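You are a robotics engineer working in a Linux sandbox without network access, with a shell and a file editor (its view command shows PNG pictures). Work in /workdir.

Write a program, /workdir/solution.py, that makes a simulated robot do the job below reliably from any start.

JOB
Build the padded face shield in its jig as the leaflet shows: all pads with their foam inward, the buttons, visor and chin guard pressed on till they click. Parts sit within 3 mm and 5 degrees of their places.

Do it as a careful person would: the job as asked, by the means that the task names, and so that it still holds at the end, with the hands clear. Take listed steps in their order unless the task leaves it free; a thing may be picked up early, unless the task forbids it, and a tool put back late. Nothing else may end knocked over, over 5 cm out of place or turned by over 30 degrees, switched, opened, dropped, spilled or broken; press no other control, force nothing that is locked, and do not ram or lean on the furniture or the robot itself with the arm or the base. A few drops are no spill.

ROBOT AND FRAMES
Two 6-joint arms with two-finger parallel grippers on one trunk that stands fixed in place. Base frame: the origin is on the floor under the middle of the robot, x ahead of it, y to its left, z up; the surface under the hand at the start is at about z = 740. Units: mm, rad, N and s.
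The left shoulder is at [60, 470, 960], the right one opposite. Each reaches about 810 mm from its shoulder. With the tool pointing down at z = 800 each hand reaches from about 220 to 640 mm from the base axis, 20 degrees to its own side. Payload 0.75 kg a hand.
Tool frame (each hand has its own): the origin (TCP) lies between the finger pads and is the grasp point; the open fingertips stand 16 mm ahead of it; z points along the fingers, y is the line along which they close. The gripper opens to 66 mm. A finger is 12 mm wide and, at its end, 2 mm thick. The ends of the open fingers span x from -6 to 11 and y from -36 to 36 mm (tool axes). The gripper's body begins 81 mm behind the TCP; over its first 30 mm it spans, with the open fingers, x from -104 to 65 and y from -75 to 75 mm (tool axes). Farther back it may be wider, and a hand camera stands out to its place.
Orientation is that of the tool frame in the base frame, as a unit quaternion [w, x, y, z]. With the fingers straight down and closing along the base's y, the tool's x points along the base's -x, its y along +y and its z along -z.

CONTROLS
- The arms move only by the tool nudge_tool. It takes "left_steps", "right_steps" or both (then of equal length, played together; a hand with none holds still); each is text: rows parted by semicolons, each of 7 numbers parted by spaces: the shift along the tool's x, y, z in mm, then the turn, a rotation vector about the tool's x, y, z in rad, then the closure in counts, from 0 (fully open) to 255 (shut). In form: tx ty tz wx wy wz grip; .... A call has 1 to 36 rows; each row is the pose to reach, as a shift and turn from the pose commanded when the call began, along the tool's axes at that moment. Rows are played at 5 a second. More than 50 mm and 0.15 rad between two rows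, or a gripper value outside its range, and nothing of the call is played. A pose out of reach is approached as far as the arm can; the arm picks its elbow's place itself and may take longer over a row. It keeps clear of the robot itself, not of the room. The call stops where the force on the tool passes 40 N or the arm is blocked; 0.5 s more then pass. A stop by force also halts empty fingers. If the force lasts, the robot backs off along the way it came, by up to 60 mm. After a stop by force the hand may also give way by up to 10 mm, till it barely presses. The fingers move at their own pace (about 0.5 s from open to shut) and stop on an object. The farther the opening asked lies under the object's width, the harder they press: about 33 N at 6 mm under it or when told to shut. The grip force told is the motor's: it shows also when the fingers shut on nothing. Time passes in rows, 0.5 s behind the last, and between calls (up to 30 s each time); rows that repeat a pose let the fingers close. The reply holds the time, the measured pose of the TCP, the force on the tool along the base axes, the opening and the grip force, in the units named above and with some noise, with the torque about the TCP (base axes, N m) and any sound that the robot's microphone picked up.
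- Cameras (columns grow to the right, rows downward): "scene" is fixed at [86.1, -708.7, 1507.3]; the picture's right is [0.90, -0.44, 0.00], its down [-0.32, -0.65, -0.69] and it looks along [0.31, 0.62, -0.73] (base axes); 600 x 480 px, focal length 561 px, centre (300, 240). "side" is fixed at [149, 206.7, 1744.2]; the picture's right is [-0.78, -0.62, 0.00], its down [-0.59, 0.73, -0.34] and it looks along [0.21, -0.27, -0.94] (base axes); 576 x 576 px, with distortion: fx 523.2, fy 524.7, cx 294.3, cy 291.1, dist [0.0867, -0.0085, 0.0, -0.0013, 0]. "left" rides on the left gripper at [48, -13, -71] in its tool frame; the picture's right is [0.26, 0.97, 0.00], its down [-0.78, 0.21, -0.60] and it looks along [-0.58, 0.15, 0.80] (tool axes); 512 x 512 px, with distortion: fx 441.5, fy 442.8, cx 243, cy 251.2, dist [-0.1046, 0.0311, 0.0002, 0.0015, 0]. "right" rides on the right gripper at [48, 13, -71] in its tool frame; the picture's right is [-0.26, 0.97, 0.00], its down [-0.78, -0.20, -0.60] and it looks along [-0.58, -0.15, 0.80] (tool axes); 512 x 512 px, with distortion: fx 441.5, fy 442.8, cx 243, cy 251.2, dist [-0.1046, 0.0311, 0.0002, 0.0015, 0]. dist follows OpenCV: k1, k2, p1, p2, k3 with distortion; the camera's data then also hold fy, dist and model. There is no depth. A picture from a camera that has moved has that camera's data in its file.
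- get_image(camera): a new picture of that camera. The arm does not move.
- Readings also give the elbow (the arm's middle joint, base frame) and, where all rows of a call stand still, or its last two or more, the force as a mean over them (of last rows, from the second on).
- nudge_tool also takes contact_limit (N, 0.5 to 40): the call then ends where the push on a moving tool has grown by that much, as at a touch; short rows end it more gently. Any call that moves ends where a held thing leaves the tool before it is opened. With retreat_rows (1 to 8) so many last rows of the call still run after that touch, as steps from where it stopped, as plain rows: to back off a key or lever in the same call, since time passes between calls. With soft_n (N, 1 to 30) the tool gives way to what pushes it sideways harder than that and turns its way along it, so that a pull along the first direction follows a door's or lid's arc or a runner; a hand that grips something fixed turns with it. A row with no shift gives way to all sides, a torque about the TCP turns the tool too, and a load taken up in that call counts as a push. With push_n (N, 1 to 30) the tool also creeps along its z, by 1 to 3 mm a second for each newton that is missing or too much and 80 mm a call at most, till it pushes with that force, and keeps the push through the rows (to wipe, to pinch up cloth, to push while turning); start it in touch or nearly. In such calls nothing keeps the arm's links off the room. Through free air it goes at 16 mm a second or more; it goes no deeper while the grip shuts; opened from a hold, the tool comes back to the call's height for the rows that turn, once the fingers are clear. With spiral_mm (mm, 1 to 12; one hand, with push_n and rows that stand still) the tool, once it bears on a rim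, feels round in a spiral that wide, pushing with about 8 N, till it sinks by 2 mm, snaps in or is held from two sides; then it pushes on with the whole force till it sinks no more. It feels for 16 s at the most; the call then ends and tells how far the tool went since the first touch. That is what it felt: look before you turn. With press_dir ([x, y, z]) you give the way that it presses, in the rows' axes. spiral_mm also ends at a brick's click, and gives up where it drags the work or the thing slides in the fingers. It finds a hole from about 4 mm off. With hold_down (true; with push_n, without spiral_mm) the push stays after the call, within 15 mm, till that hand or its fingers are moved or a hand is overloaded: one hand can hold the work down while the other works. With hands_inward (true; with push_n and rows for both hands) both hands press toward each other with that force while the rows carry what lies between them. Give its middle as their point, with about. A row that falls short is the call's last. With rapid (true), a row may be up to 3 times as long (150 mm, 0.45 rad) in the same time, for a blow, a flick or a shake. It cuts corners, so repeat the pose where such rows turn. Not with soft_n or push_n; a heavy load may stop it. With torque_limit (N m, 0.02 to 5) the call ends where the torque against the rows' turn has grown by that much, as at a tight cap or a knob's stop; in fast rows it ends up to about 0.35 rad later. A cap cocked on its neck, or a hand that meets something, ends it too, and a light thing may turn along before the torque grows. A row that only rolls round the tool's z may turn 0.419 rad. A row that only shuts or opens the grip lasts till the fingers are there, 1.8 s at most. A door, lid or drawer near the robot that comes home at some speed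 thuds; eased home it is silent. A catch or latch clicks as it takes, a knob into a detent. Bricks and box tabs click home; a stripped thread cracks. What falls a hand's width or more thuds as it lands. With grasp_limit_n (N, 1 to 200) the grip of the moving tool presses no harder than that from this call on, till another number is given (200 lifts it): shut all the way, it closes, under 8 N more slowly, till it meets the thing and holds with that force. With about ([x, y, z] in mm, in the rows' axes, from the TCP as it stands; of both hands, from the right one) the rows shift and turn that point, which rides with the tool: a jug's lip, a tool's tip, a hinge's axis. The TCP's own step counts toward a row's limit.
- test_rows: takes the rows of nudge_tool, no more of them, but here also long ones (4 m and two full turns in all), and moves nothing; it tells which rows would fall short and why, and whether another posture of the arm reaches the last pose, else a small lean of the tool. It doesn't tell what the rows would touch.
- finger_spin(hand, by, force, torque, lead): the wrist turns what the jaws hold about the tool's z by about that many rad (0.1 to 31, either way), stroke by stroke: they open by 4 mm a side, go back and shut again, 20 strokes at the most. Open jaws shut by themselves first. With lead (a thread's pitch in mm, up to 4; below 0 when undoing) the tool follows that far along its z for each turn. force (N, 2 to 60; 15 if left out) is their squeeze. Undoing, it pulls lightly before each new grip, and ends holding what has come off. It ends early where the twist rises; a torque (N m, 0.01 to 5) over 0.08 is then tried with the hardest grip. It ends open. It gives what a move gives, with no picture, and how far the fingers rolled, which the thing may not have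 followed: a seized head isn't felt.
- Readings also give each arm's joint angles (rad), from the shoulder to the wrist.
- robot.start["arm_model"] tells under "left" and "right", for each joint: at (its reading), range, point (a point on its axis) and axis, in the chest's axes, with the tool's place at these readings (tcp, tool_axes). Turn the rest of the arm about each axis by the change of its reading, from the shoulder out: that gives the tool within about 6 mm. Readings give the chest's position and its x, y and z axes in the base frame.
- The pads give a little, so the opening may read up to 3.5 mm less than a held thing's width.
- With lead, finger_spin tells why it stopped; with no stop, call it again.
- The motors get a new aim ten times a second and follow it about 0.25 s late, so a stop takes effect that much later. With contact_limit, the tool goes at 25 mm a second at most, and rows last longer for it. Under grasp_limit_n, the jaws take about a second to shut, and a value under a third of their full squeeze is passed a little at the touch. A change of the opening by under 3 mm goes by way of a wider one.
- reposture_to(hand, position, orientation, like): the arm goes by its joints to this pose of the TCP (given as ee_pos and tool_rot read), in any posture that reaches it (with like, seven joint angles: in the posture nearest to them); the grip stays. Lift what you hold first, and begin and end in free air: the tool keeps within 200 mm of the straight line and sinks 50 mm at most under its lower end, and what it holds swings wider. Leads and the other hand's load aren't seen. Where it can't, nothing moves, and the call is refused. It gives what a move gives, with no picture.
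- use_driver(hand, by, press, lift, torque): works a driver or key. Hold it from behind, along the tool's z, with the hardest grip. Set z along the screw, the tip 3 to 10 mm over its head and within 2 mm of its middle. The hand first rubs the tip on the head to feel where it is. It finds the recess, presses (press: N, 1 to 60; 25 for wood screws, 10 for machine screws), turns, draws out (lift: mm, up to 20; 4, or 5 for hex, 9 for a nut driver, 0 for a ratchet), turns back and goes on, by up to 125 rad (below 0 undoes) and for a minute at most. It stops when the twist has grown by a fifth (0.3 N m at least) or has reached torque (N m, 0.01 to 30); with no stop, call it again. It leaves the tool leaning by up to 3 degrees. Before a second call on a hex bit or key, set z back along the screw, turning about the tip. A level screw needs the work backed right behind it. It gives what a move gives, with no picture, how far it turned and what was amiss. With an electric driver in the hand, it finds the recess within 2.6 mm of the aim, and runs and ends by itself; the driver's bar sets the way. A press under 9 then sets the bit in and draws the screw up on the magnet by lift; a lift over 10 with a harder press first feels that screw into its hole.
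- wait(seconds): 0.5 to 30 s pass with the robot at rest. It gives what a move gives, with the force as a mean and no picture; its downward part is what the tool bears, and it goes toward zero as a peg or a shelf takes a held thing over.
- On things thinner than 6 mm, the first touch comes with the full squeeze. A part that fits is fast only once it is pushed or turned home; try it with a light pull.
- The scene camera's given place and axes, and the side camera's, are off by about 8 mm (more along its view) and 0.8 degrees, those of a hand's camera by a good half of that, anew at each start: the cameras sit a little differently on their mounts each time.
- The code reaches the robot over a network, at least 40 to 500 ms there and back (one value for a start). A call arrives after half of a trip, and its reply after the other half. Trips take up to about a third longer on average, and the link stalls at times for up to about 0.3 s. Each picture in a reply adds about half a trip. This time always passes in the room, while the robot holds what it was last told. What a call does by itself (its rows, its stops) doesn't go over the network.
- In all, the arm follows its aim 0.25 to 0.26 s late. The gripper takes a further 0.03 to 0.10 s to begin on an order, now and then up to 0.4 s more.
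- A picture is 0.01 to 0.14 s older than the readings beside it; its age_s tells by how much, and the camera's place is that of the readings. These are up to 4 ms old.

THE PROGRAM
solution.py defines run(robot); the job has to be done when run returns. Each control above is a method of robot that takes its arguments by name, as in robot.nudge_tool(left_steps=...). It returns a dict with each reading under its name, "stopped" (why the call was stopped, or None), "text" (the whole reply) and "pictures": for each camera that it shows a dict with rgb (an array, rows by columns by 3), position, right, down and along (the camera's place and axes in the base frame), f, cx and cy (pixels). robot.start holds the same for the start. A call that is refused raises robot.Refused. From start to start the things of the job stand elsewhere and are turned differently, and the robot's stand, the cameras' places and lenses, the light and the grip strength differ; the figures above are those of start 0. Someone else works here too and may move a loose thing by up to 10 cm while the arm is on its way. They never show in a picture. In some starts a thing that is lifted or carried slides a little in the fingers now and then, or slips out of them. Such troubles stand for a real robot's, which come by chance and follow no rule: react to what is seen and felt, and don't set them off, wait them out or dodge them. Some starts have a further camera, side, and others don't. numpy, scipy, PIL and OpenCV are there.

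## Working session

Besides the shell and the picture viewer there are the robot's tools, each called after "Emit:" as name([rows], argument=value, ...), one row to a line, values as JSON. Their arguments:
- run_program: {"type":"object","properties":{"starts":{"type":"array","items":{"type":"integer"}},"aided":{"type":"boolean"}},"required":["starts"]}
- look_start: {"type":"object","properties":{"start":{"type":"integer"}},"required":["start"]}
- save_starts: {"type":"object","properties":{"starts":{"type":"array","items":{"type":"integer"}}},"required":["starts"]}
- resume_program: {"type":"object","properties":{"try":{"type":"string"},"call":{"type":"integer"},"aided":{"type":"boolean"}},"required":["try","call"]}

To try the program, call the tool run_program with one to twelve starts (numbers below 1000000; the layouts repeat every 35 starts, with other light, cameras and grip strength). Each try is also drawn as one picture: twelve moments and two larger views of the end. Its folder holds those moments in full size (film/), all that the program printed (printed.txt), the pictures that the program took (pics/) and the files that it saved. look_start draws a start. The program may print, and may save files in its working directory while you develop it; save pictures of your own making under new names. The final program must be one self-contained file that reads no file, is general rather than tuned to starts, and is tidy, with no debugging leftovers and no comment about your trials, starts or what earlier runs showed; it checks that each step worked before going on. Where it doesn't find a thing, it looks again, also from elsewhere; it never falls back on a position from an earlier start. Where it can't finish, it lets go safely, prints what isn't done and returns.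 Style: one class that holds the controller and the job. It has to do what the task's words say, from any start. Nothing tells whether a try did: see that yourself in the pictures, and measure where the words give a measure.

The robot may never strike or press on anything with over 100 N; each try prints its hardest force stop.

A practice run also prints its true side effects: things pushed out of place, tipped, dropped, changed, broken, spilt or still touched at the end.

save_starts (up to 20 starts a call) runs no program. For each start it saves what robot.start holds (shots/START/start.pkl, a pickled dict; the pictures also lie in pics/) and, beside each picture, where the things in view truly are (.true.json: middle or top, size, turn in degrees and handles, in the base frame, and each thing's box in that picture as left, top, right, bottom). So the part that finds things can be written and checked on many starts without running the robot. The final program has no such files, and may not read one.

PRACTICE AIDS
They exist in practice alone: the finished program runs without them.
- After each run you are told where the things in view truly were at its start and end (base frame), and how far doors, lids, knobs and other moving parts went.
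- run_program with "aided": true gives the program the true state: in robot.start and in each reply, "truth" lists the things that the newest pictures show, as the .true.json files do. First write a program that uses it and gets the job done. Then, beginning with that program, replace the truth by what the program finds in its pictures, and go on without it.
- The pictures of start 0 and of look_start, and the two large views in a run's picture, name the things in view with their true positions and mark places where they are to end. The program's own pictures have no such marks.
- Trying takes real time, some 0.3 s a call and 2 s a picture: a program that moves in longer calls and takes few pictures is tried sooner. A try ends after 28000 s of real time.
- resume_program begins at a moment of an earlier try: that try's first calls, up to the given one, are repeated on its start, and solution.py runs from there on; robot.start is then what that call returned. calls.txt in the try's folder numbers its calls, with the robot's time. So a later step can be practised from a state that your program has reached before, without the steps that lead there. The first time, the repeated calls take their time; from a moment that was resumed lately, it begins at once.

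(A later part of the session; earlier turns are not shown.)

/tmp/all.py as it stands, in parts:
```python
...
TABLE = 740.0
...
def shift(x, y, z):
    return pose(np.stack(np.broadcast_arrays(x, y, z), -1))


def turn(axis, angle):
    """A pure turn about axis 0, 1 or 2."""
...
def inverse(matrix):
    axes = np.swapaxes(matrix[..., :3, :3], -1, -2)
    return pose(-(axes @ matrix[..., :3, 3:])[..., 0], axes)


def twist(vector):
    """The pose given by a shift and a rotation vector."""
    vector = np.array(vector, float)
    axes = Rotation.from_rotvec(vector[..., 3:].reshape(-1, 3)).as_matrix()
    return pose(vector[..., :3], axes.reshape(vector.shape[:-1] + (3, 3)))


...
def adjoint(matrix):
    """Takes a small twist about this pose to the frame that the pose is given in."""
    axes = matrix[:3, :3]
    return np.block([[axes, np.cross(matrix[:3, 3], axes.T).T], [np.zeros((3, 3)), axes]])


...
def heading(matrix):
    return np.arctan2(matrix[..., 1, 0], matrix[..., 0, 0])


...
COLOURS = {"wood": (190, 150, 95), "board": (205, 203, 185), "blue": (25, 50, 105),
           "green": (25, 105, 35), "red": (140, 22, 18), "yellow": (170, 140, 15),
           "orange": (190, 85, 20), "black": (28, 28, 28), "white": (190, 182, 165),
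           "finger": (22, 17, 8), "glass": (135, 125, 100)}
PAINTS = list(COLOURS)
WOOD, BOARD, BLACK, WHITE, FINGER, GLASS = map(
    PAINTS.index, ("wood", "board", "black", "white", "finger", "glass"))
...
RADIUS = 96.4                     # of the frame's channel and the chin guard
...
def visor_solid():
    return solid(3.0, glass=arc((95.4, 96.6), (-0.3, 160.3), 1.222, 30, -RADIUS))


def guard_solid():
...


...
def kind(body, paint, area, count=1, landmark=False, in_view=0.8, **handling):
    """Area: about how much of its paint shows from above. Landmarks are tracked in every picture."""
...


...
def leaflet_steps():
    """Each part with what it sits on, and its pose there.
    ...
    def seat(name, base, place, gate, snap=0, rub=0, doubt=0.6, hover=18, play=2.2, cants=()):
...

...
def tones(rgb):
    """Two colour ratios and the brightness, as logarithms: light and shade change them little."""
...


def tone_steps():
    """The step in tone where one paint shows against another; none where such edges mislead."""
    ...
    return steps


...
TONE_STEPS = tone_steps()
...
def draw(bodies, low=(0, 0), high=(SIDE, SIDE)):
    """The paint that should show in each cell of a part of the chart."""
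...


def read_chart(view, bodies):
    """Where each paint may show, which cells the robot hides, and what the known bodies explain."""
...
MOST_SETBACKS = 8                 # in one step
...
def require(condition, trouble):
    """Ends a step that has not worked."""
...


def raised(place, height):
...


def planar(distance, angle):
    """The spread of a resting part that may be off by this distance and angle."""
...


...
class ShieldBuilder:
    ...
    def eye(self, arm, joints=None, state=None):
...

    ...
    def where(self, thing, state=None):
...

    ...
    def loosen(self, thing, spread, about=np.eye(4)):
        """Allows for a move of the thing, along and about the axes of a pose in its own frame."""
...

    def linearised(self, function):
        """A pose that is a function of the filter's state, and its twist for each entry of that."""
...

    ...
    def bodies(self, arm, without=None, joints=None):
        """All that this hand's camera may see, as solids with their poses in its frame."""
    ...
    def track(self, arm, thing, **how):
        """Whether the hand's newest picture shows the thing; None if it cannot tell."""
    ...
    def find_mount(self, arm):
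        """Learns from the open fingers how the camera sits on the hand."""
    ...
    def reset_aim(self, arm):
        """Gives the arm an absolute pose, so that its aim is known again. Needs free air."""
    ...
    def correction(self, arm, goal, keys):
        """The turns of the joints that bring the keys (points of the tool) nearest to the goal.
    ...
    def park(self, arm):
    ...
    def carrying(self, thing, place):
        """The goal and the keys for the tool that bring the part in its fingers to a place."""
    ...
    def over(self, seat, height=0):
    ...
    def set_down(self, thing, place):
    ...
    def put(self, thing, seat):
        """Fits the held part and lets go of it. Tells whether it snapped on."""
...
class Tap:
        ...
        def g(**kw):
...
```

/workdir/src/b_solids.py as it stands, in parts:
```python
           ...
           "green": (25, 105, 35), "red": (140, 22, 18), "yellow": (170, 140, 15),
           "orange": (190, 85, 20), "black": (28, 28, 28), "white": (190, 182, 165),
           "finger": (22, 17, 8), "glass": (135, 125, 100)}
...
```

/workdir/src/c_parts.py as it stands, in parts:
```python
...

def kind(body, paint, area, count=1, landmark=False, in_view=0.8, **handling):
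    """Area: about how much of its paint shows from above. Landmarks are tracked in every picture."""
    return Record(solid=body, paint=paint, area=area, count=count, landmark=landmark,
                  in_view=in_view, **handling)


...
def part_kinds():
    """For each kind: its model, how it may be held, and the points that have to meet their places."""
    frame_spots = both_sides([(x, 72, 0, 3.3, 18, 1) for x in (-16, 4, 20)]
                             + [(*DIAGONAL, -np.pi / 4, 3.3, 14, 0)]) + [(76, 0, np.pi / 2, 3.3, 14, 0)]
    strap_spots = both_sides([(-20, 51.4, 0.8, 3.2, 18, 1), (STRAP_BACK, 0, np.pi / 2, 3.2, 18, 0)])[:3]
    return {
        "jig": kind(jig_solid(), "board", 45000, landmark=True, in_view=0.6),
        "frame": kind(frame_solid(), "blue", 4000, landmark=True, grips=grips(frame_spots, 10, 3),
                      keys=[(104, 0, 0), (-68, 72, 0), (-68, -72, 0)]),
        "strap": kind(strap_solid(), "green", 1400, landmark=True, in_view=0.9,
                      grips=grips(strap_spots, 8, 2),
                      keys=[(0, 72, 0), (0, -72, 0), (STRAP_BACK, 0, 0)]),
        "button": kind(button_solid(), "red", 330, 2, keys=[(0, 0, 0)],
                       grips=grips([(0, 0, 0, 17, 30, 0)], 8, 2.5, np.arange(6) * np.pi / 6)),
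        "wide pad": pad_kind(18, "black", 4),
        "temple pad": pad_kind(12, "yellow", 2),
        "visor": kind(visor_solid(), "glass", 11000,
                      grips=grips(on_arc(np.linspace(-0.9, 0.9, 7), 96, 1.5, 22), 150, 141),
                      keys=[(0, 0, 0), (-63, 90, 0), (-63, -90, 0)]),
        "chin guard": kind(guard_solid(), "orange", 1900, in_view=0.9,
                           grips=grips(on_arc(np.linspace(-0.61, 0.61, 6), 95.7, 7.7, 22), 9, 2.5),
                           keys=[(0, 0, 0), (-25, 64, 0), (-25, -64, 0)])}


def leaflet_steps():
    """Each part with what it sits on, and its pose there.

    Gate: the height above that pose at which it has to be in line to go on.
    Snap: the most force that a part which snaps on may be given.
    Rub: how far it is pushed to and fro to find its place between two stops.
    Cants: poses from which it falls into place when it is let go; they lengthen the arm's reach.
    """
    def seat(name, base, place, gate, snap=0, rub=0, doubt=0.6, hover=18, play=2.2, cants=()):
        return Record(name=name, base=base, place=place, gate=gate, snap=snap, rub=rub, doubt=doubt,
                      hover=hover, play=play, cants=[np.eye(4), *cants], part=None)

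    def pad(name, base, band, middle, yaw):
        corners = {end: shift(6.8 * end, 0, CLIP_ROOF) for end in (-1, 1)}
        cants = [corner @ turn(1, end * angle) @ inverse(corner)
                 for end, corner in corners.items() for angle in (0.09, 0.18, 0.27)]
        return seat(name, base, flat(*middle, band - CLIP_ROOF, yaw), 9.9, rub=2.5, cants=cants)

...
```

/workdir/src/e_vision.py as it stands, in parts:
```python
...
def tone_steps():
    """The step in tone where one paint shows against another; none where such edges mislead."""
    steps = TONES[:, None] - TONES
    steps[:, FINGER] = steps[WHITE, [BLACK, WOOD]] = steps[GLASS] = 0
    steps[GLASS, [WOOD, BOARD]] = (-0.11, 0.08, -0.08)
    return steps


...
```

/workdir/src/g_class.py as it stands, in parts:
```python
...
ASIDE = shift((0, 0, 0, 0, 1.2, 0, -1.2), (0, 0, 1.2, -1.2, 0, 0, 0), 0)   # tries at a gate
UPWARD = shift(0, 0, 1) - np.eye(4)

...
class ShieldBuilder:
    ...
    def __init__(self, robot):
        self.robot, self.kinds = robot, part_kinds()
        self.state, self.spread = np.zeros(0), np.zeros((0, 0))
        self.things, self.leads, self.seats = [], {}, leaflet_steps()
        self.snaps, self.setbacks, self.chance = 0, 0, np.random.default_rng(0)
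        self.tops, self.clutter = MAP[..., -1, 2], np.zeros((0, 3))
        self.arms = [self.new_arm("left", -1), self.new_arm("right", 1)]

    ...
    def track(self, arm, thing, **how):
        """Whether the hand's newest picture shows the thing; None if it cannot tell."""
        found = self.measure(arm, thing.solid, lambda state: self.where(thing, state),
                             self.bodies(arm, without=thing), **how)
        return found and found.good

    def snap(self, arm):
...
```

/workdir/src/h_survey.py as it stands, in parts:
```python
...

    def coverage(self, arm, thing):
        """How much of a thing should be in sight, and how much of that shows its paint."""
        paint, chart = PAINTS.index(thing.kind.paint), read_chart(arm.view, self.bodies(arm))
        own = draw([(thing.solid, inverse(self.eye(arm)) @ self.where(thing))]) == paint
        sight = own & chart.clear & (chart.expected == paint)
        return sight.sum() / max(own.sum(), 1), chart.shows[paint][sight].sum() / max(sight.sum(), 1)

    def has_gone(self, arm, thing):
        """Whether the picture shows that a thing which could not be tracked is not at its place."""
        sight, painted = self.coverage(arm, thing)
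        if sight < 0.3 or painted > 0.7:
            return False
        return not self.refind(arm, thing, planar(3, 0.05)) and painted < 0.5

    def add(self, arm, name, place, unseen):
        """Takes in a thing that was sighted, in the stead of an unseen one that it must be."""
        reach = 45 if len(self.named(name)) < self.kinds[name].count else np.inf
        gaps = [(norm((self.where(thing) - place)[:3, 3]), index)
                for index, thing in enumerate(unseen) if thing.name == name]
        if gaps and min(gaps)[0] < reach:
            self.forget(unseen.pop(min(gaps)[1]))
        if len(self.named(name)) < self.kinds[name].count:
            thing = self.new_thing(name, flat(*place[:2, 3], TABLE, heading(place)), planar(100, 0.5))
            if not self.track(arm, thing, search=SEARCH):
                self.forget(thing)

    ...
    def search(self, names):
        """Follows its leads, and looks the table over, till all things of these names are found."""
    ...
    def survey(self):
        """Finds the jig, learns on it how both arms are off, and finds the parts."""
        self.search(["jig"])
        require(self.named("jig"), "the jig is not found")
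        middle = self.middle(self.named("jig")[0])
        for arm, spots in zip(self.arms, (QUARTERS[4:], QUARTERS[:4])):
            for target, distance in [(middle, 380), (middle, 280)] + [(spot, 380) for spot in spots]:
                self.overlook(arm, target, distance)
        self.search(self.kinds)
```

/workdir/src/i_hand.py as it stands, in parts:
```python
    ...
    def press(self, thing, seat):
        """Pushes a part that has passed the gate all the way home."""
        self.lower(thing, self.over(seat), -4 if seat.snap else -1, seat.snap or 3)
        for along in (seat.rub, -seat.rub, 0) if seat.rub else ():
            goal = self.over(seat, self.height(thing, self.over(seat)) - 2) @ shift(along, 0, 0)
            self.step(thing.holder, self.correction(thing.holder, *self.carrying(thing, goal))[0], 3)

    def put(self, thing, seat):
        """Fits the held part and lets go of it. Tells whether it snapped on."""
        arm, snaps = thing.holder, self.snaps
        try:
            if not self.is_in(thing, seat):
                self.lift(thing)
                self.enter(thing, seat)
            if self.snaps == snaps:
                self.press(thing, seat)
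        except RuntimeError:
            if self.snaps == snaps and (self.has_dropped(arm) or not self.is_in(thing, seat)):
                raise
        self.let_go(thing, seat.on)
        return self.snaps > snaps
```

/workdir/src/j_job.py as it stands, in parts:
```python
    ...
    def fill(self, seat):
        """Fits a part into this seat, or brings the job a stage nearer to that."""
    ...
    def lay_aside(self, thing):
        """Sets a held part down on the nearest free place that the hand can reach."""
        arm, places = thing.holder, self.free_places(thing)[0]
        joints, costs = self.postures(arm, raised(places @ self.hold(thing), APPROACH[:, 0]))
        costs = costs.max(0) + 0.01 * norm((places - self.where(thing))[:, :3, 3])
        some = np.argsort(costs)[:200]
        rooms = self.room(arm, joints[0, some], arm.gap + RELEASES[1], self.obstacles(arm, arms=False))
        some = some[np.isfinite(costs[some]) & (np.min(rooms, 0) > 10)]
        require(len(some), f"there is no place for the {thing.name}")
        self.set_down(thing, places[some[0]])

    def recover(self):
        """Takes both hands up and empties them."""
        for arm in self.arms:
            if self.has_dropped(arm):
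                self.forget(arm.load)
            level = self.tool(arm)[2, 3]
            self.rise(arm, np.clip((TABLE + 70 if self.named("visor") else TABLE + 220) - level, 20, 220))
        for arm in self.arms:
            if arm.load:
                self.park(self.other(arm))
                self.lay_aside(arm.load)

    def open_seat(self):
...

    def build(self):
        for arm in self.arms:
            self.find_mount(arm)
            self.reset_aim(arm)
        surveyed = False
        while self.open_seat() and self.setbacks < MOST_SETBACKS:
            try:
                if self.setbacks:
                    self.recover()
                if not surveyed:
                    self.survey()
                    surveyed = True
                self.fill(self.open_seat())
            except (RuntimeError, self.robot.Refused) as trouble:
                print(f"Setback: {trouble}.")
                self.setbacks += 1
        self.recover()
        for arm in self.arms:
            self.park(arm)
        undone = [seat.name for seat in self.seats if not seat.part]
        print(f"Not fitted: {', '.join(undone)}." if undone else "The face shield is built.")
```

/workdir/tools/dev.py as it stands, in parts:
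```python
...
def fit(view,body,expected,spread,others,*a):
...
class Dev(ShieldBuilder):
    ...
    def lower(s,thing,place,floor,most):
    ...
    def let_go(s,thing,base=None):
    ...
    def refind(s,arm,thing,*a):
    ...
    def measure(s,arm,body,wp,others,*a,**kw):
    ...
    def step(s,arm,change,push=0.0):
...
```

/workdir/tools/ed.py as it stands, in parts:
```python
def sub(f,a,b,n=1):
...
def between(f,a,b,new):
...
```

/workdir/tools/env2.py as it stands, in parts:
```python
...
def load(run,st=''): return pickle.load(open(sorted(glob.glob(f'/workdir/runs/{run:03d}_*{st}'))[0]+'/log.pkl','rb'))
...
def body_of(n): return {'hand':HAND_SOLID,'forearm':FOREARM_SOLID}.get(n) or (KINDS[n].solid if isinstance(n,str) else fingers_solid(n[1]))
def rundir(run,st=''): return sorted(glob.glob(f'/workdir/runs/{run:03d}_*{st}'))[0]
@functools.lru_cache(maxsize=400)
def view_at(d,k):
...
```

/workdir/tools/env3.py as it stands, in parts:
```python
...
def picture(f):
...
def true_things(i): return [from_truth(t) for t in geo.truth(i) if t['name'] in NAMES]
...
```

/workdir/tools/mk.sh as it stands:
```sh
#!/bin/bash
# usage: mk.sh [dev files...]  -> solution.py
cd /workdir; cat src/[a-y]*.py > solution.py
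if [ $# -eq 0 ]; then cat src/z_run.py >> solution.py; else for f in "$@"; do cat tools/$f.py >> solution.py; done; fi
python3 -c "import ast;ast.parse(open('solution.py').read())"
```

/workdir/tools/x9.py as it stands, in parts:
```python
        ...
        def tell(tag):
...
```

View /workdir/v/a.png

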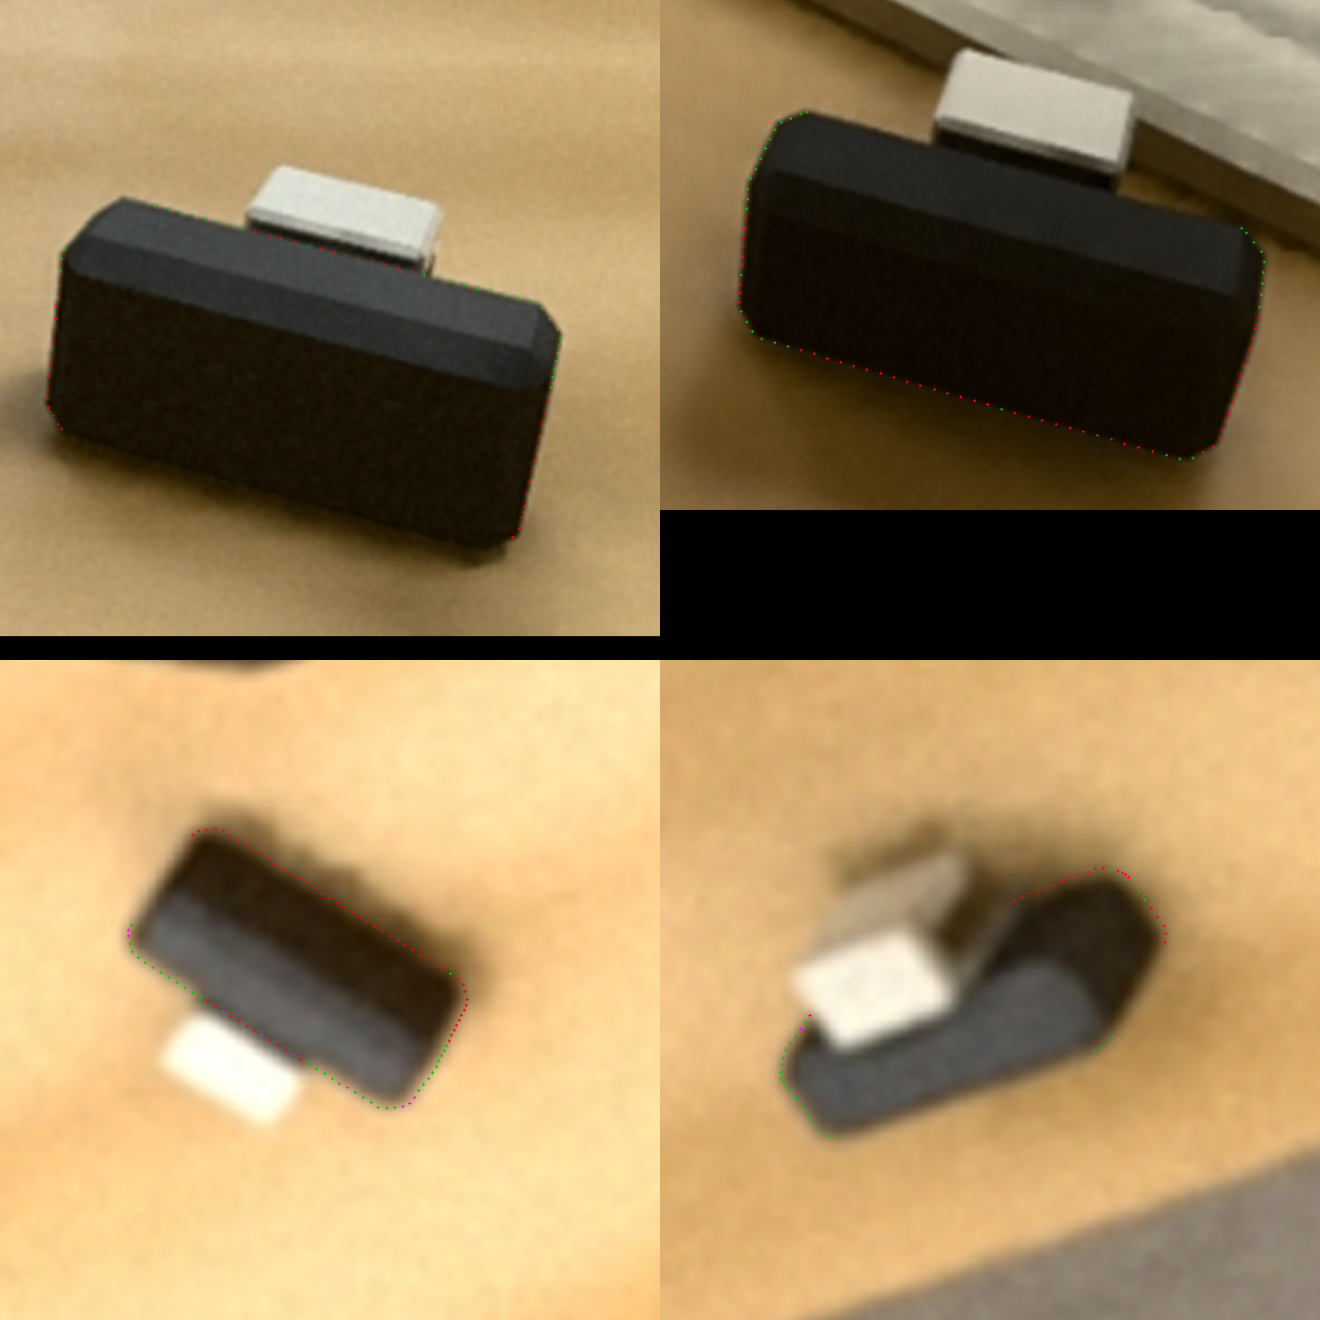

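```bash
cd /workdir && cat /tmp/arcs.txt; awk '/#511 =====/{f=1} /#593 =====/{exit} f' runs/028_start20/trace.txt | cut -c1-150 | grep -v -E "^     (jig|strap|temple pad|button|visor|chin)" | head -90
```

```text
28_3 pic 55 visor share 0.87 n 55 -> 0.95 n 60  turn 0.9 (was -0.0) t 0.8
28_3 pic 59 visor share 0.77 n 41 -> 0.83 n 43  turn -0.5 (was 0.0) t 1.0
28_3 pic 129 visor share 0.77 n 173 -> 0.83 n 206  turn -1.0 (was -0.1) t 2.2
28_3 pic 135 visor share 0.84 n 31 -> 0.91 n 41  turn 2.9 (was -0.3) t 1.3
   #511 ===== wide pad left cost 3.3 w 18.0 lean 28 cant 0 [371. -39.]
 pic o138_l #515 (364.4 -37.9 800.6 | -0.3 28.0 yaw 88.5) gap 29.7
     wide pad ok  share 0.63 n 41 surprise 0.4 [-0.2  0.3 -0.1] [ 0.1 -0.1 -0. ]
     wide pad BAD share 0.43 n 29 surprise 7.8 [-0.1  0.   0.9] [-0.1  0.  -0.1]
   settle 1 calls, left 0.96 [ 0.41 -0.83  0.17]
   settle 1 calls, left 0.85 [-0.1   0.78 -0.55]
   settle 1 calls, left 0.74 [0.45 0.45 0.84]
 pic o139_l #519 (368.1 -37.3 763.2 | 0.6 27.8 yaw 88.8) gap 29.7
     wide pad ok  share 0.59 n 16 surprise 0.5 [ 0.2 -0.1  0.3] [0. 0. 0.]
     wide pad BAD share 0.09 n 5 surprise 0.5 [-0.1  0.   0.2] [-0.  0. -0.]
   #520 picked [-0.8  0.  -0.8] gap 17.2
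      push 0   #521 (92.5 255.2 18.4 | -0.5 -0.6 yaw -46.4) doubt 0.99 sdz 0.9 F [ 4.8 -6.5 -7. ] gap 17.2
 pic o140_l #522 (367.1 -36.8 792.4 | 0.3 27.8 yaw 88.7) gap 17.2
     wide pad ok  share 1.00 n 27 surprise 0.5 [-0.2  0.3  0.3] [0.4 0.4 0. ]
     wide pad BAD share 0.48 n 30 surprise 3.6 [ 0.1 -0.1  0.7] [-0.1  0.1  0. ]
      lineup   #522 (93.0 256.6 19.4 | -0.1 0.1 yaw -46.3) doubt 0.78 sdz 0.6 F [ 4.8 -6.5 -7. ] gap 17.2
 pic o141_l #524 (610.6 78.5 797.8 | -0.2 27.2 yaw 135.3) gap 17.2
     frame ok  share 0.93 n 63 surprise 11.3 [ 1.2 -0.4 -1.2] [-0.5 -0.4 -0.1]
     wide pad ok  share 0.83 n 29 surprise 0.7 [ 0.5  0.  -0. ] [ 0.  -0.5  0.3]
 pic o142_r #526 (517.0 -74.3 888.5 | -30.7 15.4 yaw -78.6) gap 66.0
     frame ok  share 0.99 n 290 surprise 1.8 [ 0.3  0.2 -0.2] [ 0.2 -0.1  0. ]
     wide pad ok  share 0.78 n 25 surprise 4.3 [-1.  0. -1.] [-0.   0.7 -0.2]
      hover    #526 (4.9 -0.1 24.1 | 0.2 -1.2 yaw 0.3) doubt 0.27 sdz 0.3 F [-10.6   7.8   3. ] gap 17.2
      push 0   #527 (1.4 0.4 14.1 | 0.1 -0.2 yaw -0.2) doubt 0.39 sdz 0.4 F [-5.8  3.5  3.5] gap 17.2
      push 0   #528 (2.2 0.6 11.8 | 0.2 -0.3 yaw -0.3) doubt 0.41 sdz 0.4 F [-5.   3.1 -3.8] gap 17.2
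      push 0   #529 (1.9 0.6 12.2 | 0.2 -0.2 yaw -0.4) doubt 0.41 sdz 0.4 F [-0.4  0.6 -1.1] gap 17.2
   settle 3 calls, left 2.03 [-1.75  0.97 -1.24]
 pic o143_l #530 (611.0 76.6 785.7 | 0.0 27.5 yaw 134.7) gap 17.2
     frame ok  share 0.81 n 106 surprise 6.3 [ 0.3 -0.4 -0.4] [-0.1 -0.4  0.1]
     wide pad BAD share 0.55 n 23 surprise 6.2 [ 0.1 -0.   0.4] [-0.5 -0.2  0.1]
 pic o144_r #531 (517.6 -73.6 890.1 | -30.7 15.3 yaw -78.6) gap 66.0
     frame ok  share 0.98 n 303 surprise 1.8 [ 0.2 -0.1  0.3] [ 0.  -0.1 -0. ]
     wide pad ok  share 0.82 n 33 surprise 6.2 [-0.7 -0.2 -0.1] [-0.   0.1 -0.1]
      push 0   #532 (-0.0 -0.1 13.0 | 0.5 0.2 yaw -0.1) doubt 0.27 sdz 0.3 F [ 17.2 -12.3  -2.9] gap 17.2
   settle 1 calls, left 0.35 [0.09 0.08 1.11]
      gate     #532 (-0.0 -0.1 13.0 | 0.5 0.2 yaw -0.1) doubt 0.27 sdz 0.3 F [ 17.2 -12.3  -2.9] gap 17.2
      push 0   #533 (2.3 0.0 6.5 | 0.4 0.2 yaw -0.0) doubt 0.37 sdz 0.4 F [ 17.6 -11.9  -4. ] gap 17.2
      push 0   #534 (1.1 -0.4 3.2 | 0.3 1.0 yaw 0.4) doubt 0.44 sdz 0.4 F [ 20.  -13.8  -2. ] gap 17.2
      gate     #534 (1.1 -0.4 3.2 | 0.3 1.0 yaw 0.4) doubt 0.44 sdz 0.4 F [ 20.  -13.8  -2. ] gap 17.2
      push 0   #535 (0.4 0.1 3.1 | 0.5 0.3 yaw -0.2) doubt 0.51 sdz 0.5 F [-18.6  12.4   6. ] gap 17.2
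      push 3   #536 (-0.9 -0.0 3.1 | 0.5 0.9 yaw -0.4) doubt 0.53 sdz 0.5 F [ 19.7 -13.2   1.6] gap 17.2
      push 3   #537 (1.1 0.4 2.9 | 0.7 0.5 yaw -0.4) doubt 0.54 sdz 0.5 F [12.  -8.5 -0.4] gap 17.2
      push 3   #538 (-0.9 0.1 2.7 | 0.6 0.5 yaw -0.5) doubt 0.57 sdz 0.6 F [-18.5  13.    9.4] gap 17.2
      push 3   #539 (0.6 0.6 2.9 | 0.6 -0.0 yaw -0.5) doubt 0.58 sdz 0.6 F [11.6 -7.8 -0.3] gap 17.2
      pressed  #539 (0.6 0.6 2.9 | 0.6 -0.0 yaw -0.5) doubt 0.58 sdz 0.6 F [11.6 -7.8 -0.3] gap 17.2
      push 1   #540 (0.6 0.6 3.0 | 0.6 -0.0 yaw -0.6) doubt 0.58 sdz 0.6 F [ 7.5 -5.3 -1.3] gap 17.2
 pic o145_l #543 (610.6 76.4 813.8 | -0.5 27.2 yaw 134.6) gap 27.4
     frame ok  share 0.84 n 97 surprise 6.9 [ 0.3 -0.7  0. ] [-0.1  0.2 -0.3]
     wide pad BAD share 0.36 n 23 surprise 32.0 [ 0.1 -1.  -2.6] [-1.4 -2.5 -5.6]
     wide pad BAD share 0.63 n 77 surprise 7.0 [ 4.7 -0.8  0.4] [ -4.7 -11.8   0.4]
   #543 refind wide pad left False 
 pic o146_r #544 (519.0 -72.7 890.1 | -30.8 15.4 yaw -78.6) gap 66.0
     frame ok  share 0.98 n 265 surprise 10.1 [ 0.2 -0.5 -0. ] [ 0.1  0.1 -0.3]
     wide pad ok  share 0.68 n 61 surprise 6.1 [1.5 0.4 0.6] [-0.2 -1.9 -1.2]
 pic o147_l #547 (632.4 122.5 862.7 | 14.5 -33.5 yaw -33.5) gap 27.4
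     frame ok  share 0.85 n 399 surprise 3.7 [-0.3 -0.2  0.5] [ 0.1  0.1 -0.3]
     wide pad ok  share 0.76 n 48 surprise 26.4 [ 1.2 -1.2 -0.9] [ 0.1 -3.3  4. ]
 pic o148_l #549 (561.1 54.9 906.3 | -23.7 -11.8 yaw -112.6) gap 27.4
     frame ok  share 0.97 n 323 surprise 1.8 [-0.2 -0.2 -0.2] [-0.   0.2 -0.2]
     wide pad ok  share 0.80 n 68 surprise 17.2 [-0.   0.4 -0.1] [-0.7 -1.3 -1.3]
 pic o149_r #551 (454.6 -7.7 862.6 | -49.1 -4.3 yaw -91.4) gap 66.0
     frame ok  share 1.00 n 251 surprise 1.2 [ 0.3  0.4 -0.2] [ 0.1 -0.1 -0.1]
     wide pad ok  share 0.72 n 61 surprise 0.6 [ 0.1 -0.   0. ] [-0.1 -0.3 -0.1]
      end5     #551 (3.2 -0.0 2.7 | -0.5 -6.8 yaw 0.8) doubt 0.16 sdz 0.2
Setback: the wide pad is not home.
 pic o150_l #557 (547.7 48.1 943.1 | -26.9 -21.8 yaw -86.3) gap 66.0
     frame ok  share 0.96 n 468 surprise 10.0 [-0.1 -0.4  0.2] [ 0.2  0.1 -0.1]
     wide pad ok  share 0.79 n 85 surprise 7.6 [ 0.4 -0.2  0. ] [ 0.2 -0.1  0.4]
     wide pad ok  share 0.88 n 76 surprise 3.4 [-0.1  0.2 -0. ] [-0.1 -0.1 -0.3]
   #557 ===== wide pad left cost 4.3 w 18.0 lean 35 cant 0 [616.  77.]
 pic o151_l #560 (610.2 79.2 812.1 | 0.5 27.9 yaw 135.2) gap 30.0
     wide pad BAD share 0.39 n 27 surprise 15.1 [-0.5  0.2 -0.7] [-0.3 -0.2 -4.4]
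     frame ok  share 0.89 n 92 surprise 9.9 [ 0.9 -1.2 -0.5] [-0.1  0.1 -0.1]
   settle 3 calls, left 0.71 [-0.32  0.6  -0.71]
   settle 3 calls, left 2.59 [-2.25  0.89 -3.58]
   settle 2 calls, left 1.23 [0.03 1.21 0.03]
 pic o152_l #569 (611.3 77.4 775.0 | 0.5 28.6 yaw 135.1) gap 30.0
     wide pad BAD share 0.29 n 10 surprise 3.7 [ 0.3 -0.  -0.3] [-0.5 -0.2 -2. ]
     frame ok  share 0.77 n 86 surprise 9.6 [ 0.  -0.3 -0.2] [-0.4 -0.4 -0. ]
     wide pad BAD share 0.45 n 24 surprise 3.8 [ 1.6 -0.  -0.1] [-0.8 -0.3 -4.8]
   #569 refind wide pad left False 
   #570 picked [ 1.1 -0.  -0.8] gap 17.2
      gate     #570 (2.7 -0.8 2.6 | -0.6 -7.0 yaw 0.5) doubt 0.82 sdz 0.8 F [ 20.3 -14.6  -1. ] gap 17.2
      push 0   #571 (-1.0 0.2 3.0 | -0.0 0.4 yaw -0.2) doubt 1.00 sdz 1.0 F [ 20.  -13.3  -4.5] gap 17.2
      push 3   #572 (-1.2 0.2 2.8 | 0.1 1.1 yaw -0.2) doubt 1.01 sdz 1.0 F [ 15.3 -10.3   1.6] gap 17.2
      push 3   #573 (2.2 0.1 2.7 | -0.1 -0.1 yaw -0.1) doubt 1.02 sdz 1.0 F [ 1.9 -1.2  0.7] gap 17.2
      push 3   #574 (-0.6 -0.3 2.5 | 0.0 -0.2 yaw -0.2) doubt 1.02 sdz 1.0 F [-14.9  10.9   9.1] gap 17.2
      push 3   #575 (-0.8 -0.3 2.6 | 0.1 0.2 yaw -0.1) doubt 1.03 sdz 1.0 F [ 18.1 -11.4   0.4] gap 17.2
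      pressed  #575 (-0.8 -0.3 2.6 | 0.1 0.2 yaw -0.1) doubt 1.03 sdz 1.0 F [ 18.1 -11.4   0.4] gap 17.2
      push 1   #576 (-0.7 -0.3 2.8 | -0.0 0.2 yaw -0.2) doubt 1.03 sdz 1.0 F [ 9.9 -8.   0.1] gap 17.2
```

```bash
cd /workdir && cat > tools/blk.py <<'E'
exec(open('/workdir/tools/env3.py').read())
cv2.setNumThreads(1)
base=TONE_STEPS.copy()
def variant(k):
    global TONES
    C=dict(COLOURS)
    if k>=1: C['black']=[(28,28,28),(27,24,19),(26,22,14),(27,24,19),(26,22,14)][k]
    TONES=tones(np.array(list(C.values()),float)); s=tone_steps()
    if k>=3: s[BLACK,WHITE]=0
    TONE_STEPS[:]=s
R={k:[] for k in range(5)}
rng=np.random.default_rng(0)
for st in (3,4,5,6,7,8,9,10,11,20):
    L=load(28,'start%d'%st); d=rundir(28,'start%d'%st)
    F=[f for f in L['fits'] if f['name']=='wide pad' and f['pic'] and np.sqrt(f['spread'][0,0])<2.5]
    for i in sorted(rng.permutation(len(F))[:45]):
        f=F[i]; view=view_at(d,f['pic']-1-len(L['pics'])); body=body_of(f['name']); others=[(body_of(n),P) for n,P in f['others']]
        for k in R:
            variant(k); g=fit0(view,body,f['expected'],f['spread'],others)
            R[k].append((g.share,g.count,g.surprise,g.good) if g else (np.nan,)*4)
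for k,r in R.items():
    r=np.array(r,float); r=r[np.isfinite(r[:,0])]
    print(k,len(r),'share pct',np.percentile(r[:,0],(5,10,25,50,75)),'count',r[:,1].mean().round(1),'good',r[:,3].mean().round(3),'surprise',np.percentile(r[r[:,3]>0,2],(50,75,90)))
E
OMP_NUM_THREADS=1 timeout 570 python3 tools/blk.py; cat /tmp/arcs.txt
```

```text
28_3 pic 55 visor share 0.87 n 55 -> 0.95 n 60  turn 0.9 (was -0.0) t 0.8
28_3 pic 59 visor share 0.77 n 41 -> 0.83 n 43  turn -0.5 (was 0.0) t 1.0
28_3 pic 129 visor share 0.77 n 173 -> 0.83 n 206  turn -1.0 (was -0.1) t 2.2
28_3 pic 135 visor share 0.84 n 31 -> 0.91 n 41  turn 2.9 (was -0.3) t 1.3

28_5 pic 78 chin guard share 0.13 n 27 -> 0.35 n 70  turn 19.3 (was -0.1) t 0.2
```

```bash
cd /workdir; ps aux --sort=-%cpu | head -4 | cut -c1-150; free -m; cat /tmp/arcs.txt
```

```text
USER       PID %CPU %MEM    VSZ   RSS TTY      STAT START   TIME COMMAND
root        51  3.4  0.0      0     0 ?        S    Dec23  15:08 [kswapd0]
root         1  0.4  0.3  66292 13860 ?        S<Ll Dec23   1:59 /process_api --firecracker-init --addr 0.0.0.0:2024 --max-ws-buffer-size 32768 --bloc
               total        used        free      shared  buff/cache   available
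Mem:            3984         292        3770          13          91        3692
Swap:              0           0           0
28_3 pic 55 visor share 0.87 n 55 -> 0.95 n 60  turn 0.9 (was -0.0) t 0.8
28_3 pic 59 visor share 0.77 n 41 -> 0.83 n 43  turn -0.5 (was 0.0) t 1.0
28_3 pic 129 visor share 0.77 n 173 -> 0.83 n 206  turn -1.0 (was -0.1) t 2.2
28_3 pic 135 visor share 0.84 n 31 -> 0.91 n 41  turn 2.9 (was -0.3) t 1.3

28_5 pic 78 chin guard share 0.13 n 27 -> 0.35 n 70  turn 19.3 (was -0.1) t 0.2

28_7 pic 8 chin guard share 0.88 n 15 -> 0.94 n 16  turn 0.4 (was -0.1) t 0.1
28_7 pic 31 visor share 0.82 n 32 -> 0.90 n 35  turn 0.4 (was 0.0) t 0.9
28_7 pic 50 chin guard share 0.86 n 38 -> 0.95 n 42  turn -0.3 (was -0.0) t 0.2
28_7 pic 58 chin guard share 0.73 n 19 -> 0.80 n 20  turn -9.2 (was -0.0) t 0.1
28_7 pic 83 visor share 0.89 n 47 -> 0.94 n 50  turn -0.3 (was 0.0) t 1.2
28_7 pic 85 visor share 0.58 n 14 -> 0.65 n 15  turn -0.7 (was 0.0) t 1.1
28_7 pic 108 chin guard share 0.76 n 98 -> 0.82 n 133  turn -8.2 (was -0.1) t 0.1
28_7 pic 133 chin guard share 0.80 n 93 -> 0.85 n 99  turn 0.3 (was -0.0) t 0.2
28_8 pic 58 chin guard share 0.20 n 13 -> 0.35 n 16  turn -18.3 (was -0.0) t 0.1
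28_8 pic 94 visor share 0.76 n 13 -> 0.88 n 14  turn -16.5 (was -0.1) t 0.1
28_8 pic 138 visor share 0.76 n 32 -> 0.84 n 37  turn -3.7 (was 1.4) t 2.7
28_8 pic 139 chin guard share 0.58 n 49 -> 0.69 n 53  turn 9.6 (was 0.0) t 0.4
28_8 pic 141 visor share 0.78 n 21 -> 0.85 n 22  turn 3.8 (was -0.1) t 0.9
28_8 pic 146 visor share 0.83 n 19 -> 1.00 n 32  turn 19.8 (was 0.0) t 0.8
28_8 pic 155 chin guard share 0.82 n 18 -> 0.87 n 20  turn 0.1 (was 0.0) t 0.3
28_9 pic 2 chin guard share 0.62 n 24 -> 0.67 n 28  turn 3.4 (was 0.1) t 0.1
28_9 pic 12 chin guard share 0.74 n 132 -> 0.83 n 149  turn 1.7 (was 0.9) t 0.2
28_9 pic 89 chin guard share 0.83 n 111 -> 0.92 n 126  turn 1.0 (was -0.3) t 0.1
28_9 pic 91 chin guard share 0.47 n 44 -> 0.95 n 91  turn 1.4 (was -0.2) t 0.2
28_9 pic 93 chin guard share 0.54 n 71 -> 0.81 n 109  turn 1.1 (was -0.2) t 0.2
28_9 pic 100 chin guard share 0.52 n 36 -> 0.58 n 39  turn -0.9 (was -0.1) t 0.1
28_9 pic 102 chin guard share 0.47 n 31 -> 0.54 n 35  turn -0.6 (was -0.1) t 0.1
28_9 pic 121 chin guard share 0.71 n 39 -> 0.87 n 52  turn 3.1 (was -0.1) t 0.3
28_9 pic 123 chin guard share 0.57 n 24 -> 0.83 n 38  turn 2.9 (was -0.0) t 0.3
28_9 pic 125 chin guard share 0.83 n 88 -> 0.98 n 109  turn 1.1 (was -0.2) t 0.2
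28_9 pic 130 visor share 0.82 n 49 -> 0.90 n 56  turn 1.6 (was 0.7) t 2.5
28_9 pic 132 visor share 0.50 n 16 -> 0.65 n 20  turn -0.3 (was -0.2) t 2.0
28_9 pic 133 chin guard share 0.88 n 113 -> 0.95 n 132  turn 1.0 (was -0.2) t 0.2
28_9 pic 134 chin guard share 0.85 n 128 -> 0.99 n 151  turn 0.9 (was -0.1) t 0.2
28_9 pic 135 chin guard share 0.79 n 90 -> 0.89 n 101  turn 1.4 (was -0.2) t 0.3
28_9 pic 137 chin guard share 0.32 n 24 -> 0.62 n 37  turn -0.4 (was -0.1) t 0.3
28_10 pic 40 chin guard share 0.54 n 35 -> 0.62 n 40  turn -0.4 (was 0.1) t 0.2
28_10 pic 62 chin guard share 0.74 n 14 -> 1.00 n 18  turn -1.8 (was -0.2) t 0.2
28_10 pic 100 visor share 0.60 n 124 -> 0.65 n 167  turn 7.4 (was 0.0) t 1.7
28_10 pic 150 visor share 0.89 n 57 -> 0.99 n 69  turn -2.0 (was -0.1) t 0.3
28_10 pic 151 visor share 0.82 n 84 -> 0.99 n 89  turn 6.5 (was 0.1) t 1.0
28_10 pic 158 chin guard share 0.87 n 40 -> 1.00 n 51  turn -1.0 (was 0.0) t 0.1
28_10 pic 190 chin guard share 0.38 n 22 -> 0.48 n 30  turn 5.2 (was -0.0) t 0.1
28_20 pic 70 chin guard share 0.77 n 44 -> 0.98 n 56  turn -9.5 (was 0.0) t 0.1
28_20 pic 78 chin guard share 0.35 n 19 -> 0.40 n 29  turn -2.7 (was -0.0) t 0.2
28_20 pic 88 chin guard share 0.11 n 13 -> 0.63 n 73  turn -2.2 (was 0.0) t 0.1
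28_20 pic 99 chin guard share 0.87 n 77 -> 0.95 n 87  turn -1.2 (was 0.0) t 0.1
```

```bash
cd /workdir && sed -i 's/lru_cache(maxsize=400)/lru_cache(maxsize=6)/' tools/env2.py && time OMP_NUM_THREADS=1 timeout 500 python3 tools/blk.py
```

```text
0 450 share pct [0.26 0.43 0.64 0.81 0.96] count 44.3 good 0.811 surprise [0.95 2.32 4.76]
1 450 share pct [0.37 0.49 0.69 0.88 0.98] count 46.5 good 0.858 surprise [0.95 2.35 5.02]
2 450 share pct [0.36 0.49 0.73 0.9  0.98] count 47.2 good 0.867 surprise [0.99 2.26 4.53]
3 450 share pct [0.34 0.53 0.73 0.92 1.  ] count 42.5 good 0.873 surprise [1.1  2.44 5.91]
4 450 share pct [0.32 0.56 0.77 0.96 1.  ] count 43.3 good 0.891 surprise [1.15 2.45 6.03]
real	0m52.641s
user	0m51.372s
sys	0m0.496s
```

```bash
cd /workdir && cp -r src old/src_0015 && python3 - <<'E'
exec(open('/workdir/tools/ed.py').read())
S='src/h_survey.py'; J='src/j_job.py'
sub(B,'"black": (28, 28, 28)','"black": (26, 22, 14)')
sub(E,'steps[:, FINGER] = steps[WHITE, [BLACK, WOOD]] = steps[GLASS] = 0','steps[:, FINGER] = steps[WHITE, [BLACK, WOOD]] = steps[BLACK, WHITE] = steps[GLASS] = 0')
sub(C,'''def kind(body, paint, area, count=1, landmark=False, in_view=0.8, **handling):
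    """Area: about how much of its paint shows from above. Landmarks are tracked in every picture."""
    return Record(solid=body, paint=paint, area=area, count=count, landmark=landmark,
                  in_view=in_view, **handling)''','''def kind(body, paint, area, count=1, landmark=False, arched=False, in_view=0.8, **handling):
    """Area: about how much of its paint shows from above. Landmarks are tracked in every picture."""
    return Record(solid=body, paint=paint, area=area, count=count, landmark=landmark, arched=arched,
                  in_view=in_view, **handling)''')
sub(C,'kind(visor_solid(), "glass", 11000,','kind(visor_solid(), "glass", 11000, arched=True,')
sub(C,'kind(guard_solid(), "orange", 1900, in_view=0.9,','kind(guard_solid(), "orange", 1900, arched=True, in_view=0.9,')
sub(G,'''        found = self.measure(arm, thing.solid, lambda state: self.where(thing, state),
                             self.bodies(arm, without=thing), **how)
        return found and found.good
''','''        others = self.bodies(arm, without=thing)
        found = self.measure(arm, thing.solid, lambda state: self.where(thing, state), others, **how)
        if found and thing.kind.arched and not (how or thing.fitted) and found.share < 0.88:
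            if found.count > 35 and self.turn_along(arm, thing, others, found.count + 25):
                return self.track(arm, thing, tries=1)
        return found and found.good

    def turn_along(self, arm, thing, others, least):
        """Turns an arched part along its arc if at least so many points of its outline fit then.

        Most of them fit however it is turned; only its ends tell.
        """
        seen, slopes = self.linearised(lambda state: inverse(self.eye(arm, state=state))
                                       @ self.where(thing, state))
        along = adjoint(ARC_AXIS) @ (0, 0, 0, 0, 0, 0.03)
        spread = slopes @ self.spread @ slopes.T + np.outer(along, along)
        turns = ARC_AXIS @ turn(2, np.arange(-5, 6) * 0.07) @ inverse(ARC_AXIS)
        fits = [fit(arm.view, thing.solid, seen @ move, spread, others) for move in turns]
        counts = [found.count if found and found.good and found.share > 0.85 else 0 for found in fits]
        if max(counts) >= least:
            error = twist(self.state[thing.slot])
            thing.place = thing.place @ error @ turns[np.argmax(counts)] @ inverse(error)
            self.loosen(thing, planar(1, 0.04), ARC_AXIS)
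        return max(counts) >= least
''')
sub(G,'UPWARD =','ARC_AXIS = shift(-RADIUS, 0, 0)   # of the visor and the chin guard, in their own frames\nUPWARD =')
between(S,'    def coverage(self, arm, thing):','    def add(self','''    def has_gone(self, arm, thing):
        """Whether the picture shows the ground where a thing which could not be tracked should be."""
        paint, chart = PAINTS.index(thing.kind.paint), read_chart(arm.view, self.bodies(arm))
        own = draw([(thing.solid, inverse(self.eye(arm)) @ self.where(thing))]) == paint
        sight = own & chart.clear & (chart.expected == paint)
        bare = (chart.shows[WOOD] | chart.shows[BOARD]) & ~chart.shows[paint]
        if sight.sum() <= 0.3 * own.sum() or bare[sight].mean() < 0.25:
            return False
        return not self.refind(arm, thing, planar(3, 0.05)) and bare[sight].mean() > 0.45

''')
between(I,'        for along in (seat.rub','    def put(self','''        for along in seat.rubs:
            height = self.height(thing, self.over(seat))
            if abs(along) <= seat.rubs[0] or height > 1.2:
                goal = self.over(seat, height - 2) @ shift(along, 0, 0)
                self.step(thing.holder, self.correction(thing.holder, *self.carrying(thing, goal))[0], 3)

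''')
sub(C,'Rub: how far it is pushed to and fro to find its place between two stops.','Rubs: how far it is pushed to and fro to find its place between two stops.')
sub(C,'snap=0, rub=0, doubt','snap=0, rubs=(), doubt')
sub(C,'snap=snap, rub=rub, doubt=doubt,\n                      hover','snap=snap, rubs=rubs, doubt=doubt,\n                      hover')
sub(C,'''9.9, rub=2.5, cants=cants)''','''9.9,
                    rubs=(2.5, -2.5, 4.5, -4.5, 6.5, -6.5, 0), cants=cants)''')
sub(J,'''        require(len(some), f"there is no place for the {thing.name}")
        self.set_down(thing, places[some[0]])
''','''        if len(some):
            return self.set_down(thing, places[some[0]])
        here = self.where(thing)
        self.lower(thing, raised(here, TABLE - here[2, 3]), -3, 3)
        self.let_go(thing)
''')
between(J,'    def build(self):','zzzz','') if 0 else None
s=open(J).read(); i=s.index('    def build(self):')
s=s[:i]+'''    def retire(self):
        """Empties the hands and takes them clear of the work."""
        self.recover()
        for arm in self.arms:
            self.park(arm)

    def attempt(self, action):
        """Tells whether the action has worked."""
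        try:
            action()
        except (RuntimeError, self.robot.Refused) as trouble:
            print(f"Setback: {trouble}.")
            self.setbacks += 1
            return False
        return True

    def advance(self):
        if self.setbacks:
            self.recover()
        if not self.surveyed:
            self.survey()
        self.fill(self.open_seat())

    def build(self):
        while self.open_seat() and self.setbacks < MOST_SETBACKS:
            self.attempt(self.advance)
        clear = any(self.attempt(self.retire) for _ in range(4))
        undone = [f"fit the {seat.name}" for seat in self.seats if not seat.part]
        undone += ["take the hands clear"] * (not clear)
        print(f"Not done: {', '.join(undone)}." if undone else "The face shield is built.")
'''
open(J,'w').write(s)
sub(S,'''        self.search(["jig"])
''','''        for arm in self.arms:
            if not arm.stations:
                self.find_mount(arm)
                self.reset_aim(arm)
        self.search(["jig"])
''')
sub(S,'''        self.search(self.kinds)
''','''        self.search(self.kinds)
        self.surveyed = True
''')
sub(G,'self.things, self.leads, self.seats = [], {}, leaflet_steps()','self.things, self.leads, self.seats, self.surveyed = [], {}, leaflet_steps(), False')
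E
cat tools/ed.py; grep -n "coverage" src/* tools/dev.py; tools/mk.sh dev x11; python3 tools/why.py f33 | tail -20
```

```text
def sub(f,a,b,n=1):
    f='/workdir/'+f; s=open(f).read(); assert s.count(a)>=1,(f,a); open(f,'w').write(s.replace(a,b) if n==0 else s.replace(a,b,n))
def between(f,a,b,new):
    f='/workdir/'+f; s=open(f).read(); i=s.index(a); j=s.index(b,i) if b else len(s); open(f,'w').write(s[:i]+new+s[j:])
A,B,C,D,E,F,G,H,I='src/a_head.py src/b_solids.py src/c_parts.py src/d_arm.py src/e_vision.py src/f_find.py src/g_class.py src/h_plan.py src/i_hand.py'.split()
f33 wide pad (202.1 -351.0 740.0 | 0.0 -0.0 yaw -36.0) leave [np.float64(1.0), np.float64(1.4)]
   left none reachable; least far 726 [ 1.55  1.35  0.45 -0.84  0.94 -1.84]
   right k41 w36 lean 28 cost 0.0 clutter f 30.0 b -12.5 things f 5.5 b -12.5
   right k42 w36 lean 35 cost 0.0 clutter f 30.0 b -9.1 things f 5.5 b -9.1
   right k43 w36 lean 42 cost 0.0 clutter f 30.0 b -4.7 things f 5.5 b -4.7
   right k44 w36 lean 49 cost 0.0 clutter f 30.0 b -13.3 things f 5.5 b -13.3
   right k40 w36 lean 21 cost 0.0 clutter f 30.0 b -13.6 things f 5.6 b -13.6
   right k12 w18 lean 35 cost 0.2 clutter f 30.0 b -0.4 things f 5.5 b -0.4
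```

```bash
cd /workdir && python3 - <<'E'
exec(open('/workdir/tools/env3.py').read())
R=[]
for i in range(35):
    for n,P in true_things(i): R.append((P[0,3],i,n,P[1,3],np.degrees(heading(P))))
for r in sorted(R)[:14]: print(np.round(r[0]),r[1:3],np.round(r[3:]))
E
ls shots/33/pics; cat tools/why.py
```

```text
202.0 (33, 'wide pad') [-351.  -36.]
215.0 (17, 'wide pad') [-242. -176.]
219.0 (23, 'button') [25. 10.]
222.0 (33, 'wide pad') [-180.   30.]
222.0 (17, 'temple pad') [-144. -178.]
224.0 (15, 'wide pad') [-44.  30.]
230.0 (15, 'temple pad') [-213.  -44.]
234.0 (12, 'wide pad') [-413.   16.]
235.0 (25, 'button') [89. 22.]
235.0 (1, 'wide pad') [136.   3.]
236.0 (23, 'wide pad') [-324.   52.]
237.0 (15, 'wide pad') [ 190. -134.]
238.0 (17, 'wide pad') [-464. -160.]
239.0 (32, 'wide pad') [-324.  102.]
000_left.json
000_left.png
000_left.true.json
000_right.json
000_right.png
000_right.true.json
000_scene.json
000_scene.png
000_scene.true.json
000_side.json
000_side.png
000_side.true.json
exec(open('/workdir/tools/env2.py').read())
from rep import thaw
ims=[]
for nm in sys.argv[1:]:
    b=thaw(ShieldBuilder,nm); thing,end=b.args; P=b.where(thing)
    print(nm,thing.name,show(P),'leave',[round(b.grip_costs(a,thing,end,False)[0].min(),1) for a in b.arms])
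    for arm in b.arms:
        g=thing.kind.grips; tools=raised(P@g.tools,APPROACH); joints,costs=b.postures(arm,tools); costs=costs.max(0)[0]
        ok=np.flatnonzero(np.isfinite(costs))
        far=norm(wrist_from_shoulder(arm.side,tools)).max(0)[0]
        if not len(ok): print('  ',arm.name,'none reachable; least far %.0f'%far.min(),joints[0,0,far.argmin()]); continue
        for k in ok[np.argsort(costs[ok])][:6]:
            s='   %s k%d w%d lean %d cost %.1f'%(arm.name,k,g.width[k],(k%15)*7-49,costs[k])
            for name,cloud in (('clutter',b.clutter),('things',np.vstack([carry(b.where(t),t.solid.cloud) for t in b.things]))):
                r=b.room(arm,joints[:,0,k],g.opening[k],cloud); s+=' %s f %.1f b %.1f'%(name,r[0].min(),r[1].min())
            print(s)
    im=np.full((380,630,3),255,np.uint8); px=lambda p:(int((560-p[1])/2),int((950-p[0])/2))
    for p in b.clutter[np.argsort(b.clutter[:,2])]: cv2.circle(im,px(p),3,cv2.applyColorMap(np.uint8([[(p[2]-740)*0.9]]),cv2.COLORMAP_JET)[0,0].tolist(),-1)
    for t in b.things:
        for p in carry(b.where(t),t.solid.cloud): cv2.circle(im,px(p),0,(0,0,255) if t is thing else (0,0,0),-1)
    cv2.putText(im,nm,(5,20),0,0.7,(0,0,0)); ims.append(im)
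sheet(ims,2)
```

Emit:
look_start(start=33)

```text
time_s: 0.0
left_ee_pos: [344.3, 236.1, 1019.7]
left_tool_rot: [-0.006, 0.001, 1.0, 0.004]
left_contact_force: [0.1, -0.2, -0.1]
left_torque: [0.08, 0.02, -0.02]
left_finger_gap: 66.0
left_grip_force: 0.1
left_joint angles: [0.688, 0.047, 0.0, 1.649, 0.002, 1.461, 0.684]
left_elbow: [117.0, 422.9, 1256.9]
right_ee_pos: [277.6, -76.9, 1049.6]
right_tool_rot: [-0.004, -0.002, 1.0, -0.007]
right_contact_force: [0.5, 0.0, 0.6]
right_torque: [0.03, -0.05, 0.04]
right_finger_gap: 66.0
right_grip_force: 0.0
right_joint angles: [1.065, 0.332, 0.0, 1.155, 0.0, 1.672, 1.059]
right_elbow: [135.1, -334.8, 1223.9]
chest position: [-0.1, -0.1, 960.1]
chest axes: [[1.0, 0.0, 0.0], [0.0, 1.0, 0.0], [0.0, 0.0, 1.0]]
pictures: runs/029_start33/pics/000_scene.png, runs/029_start33/pics/000_right.png, runs/029_start33/pics/000_left.png, runs/029_start33/pics/000_side.png
```

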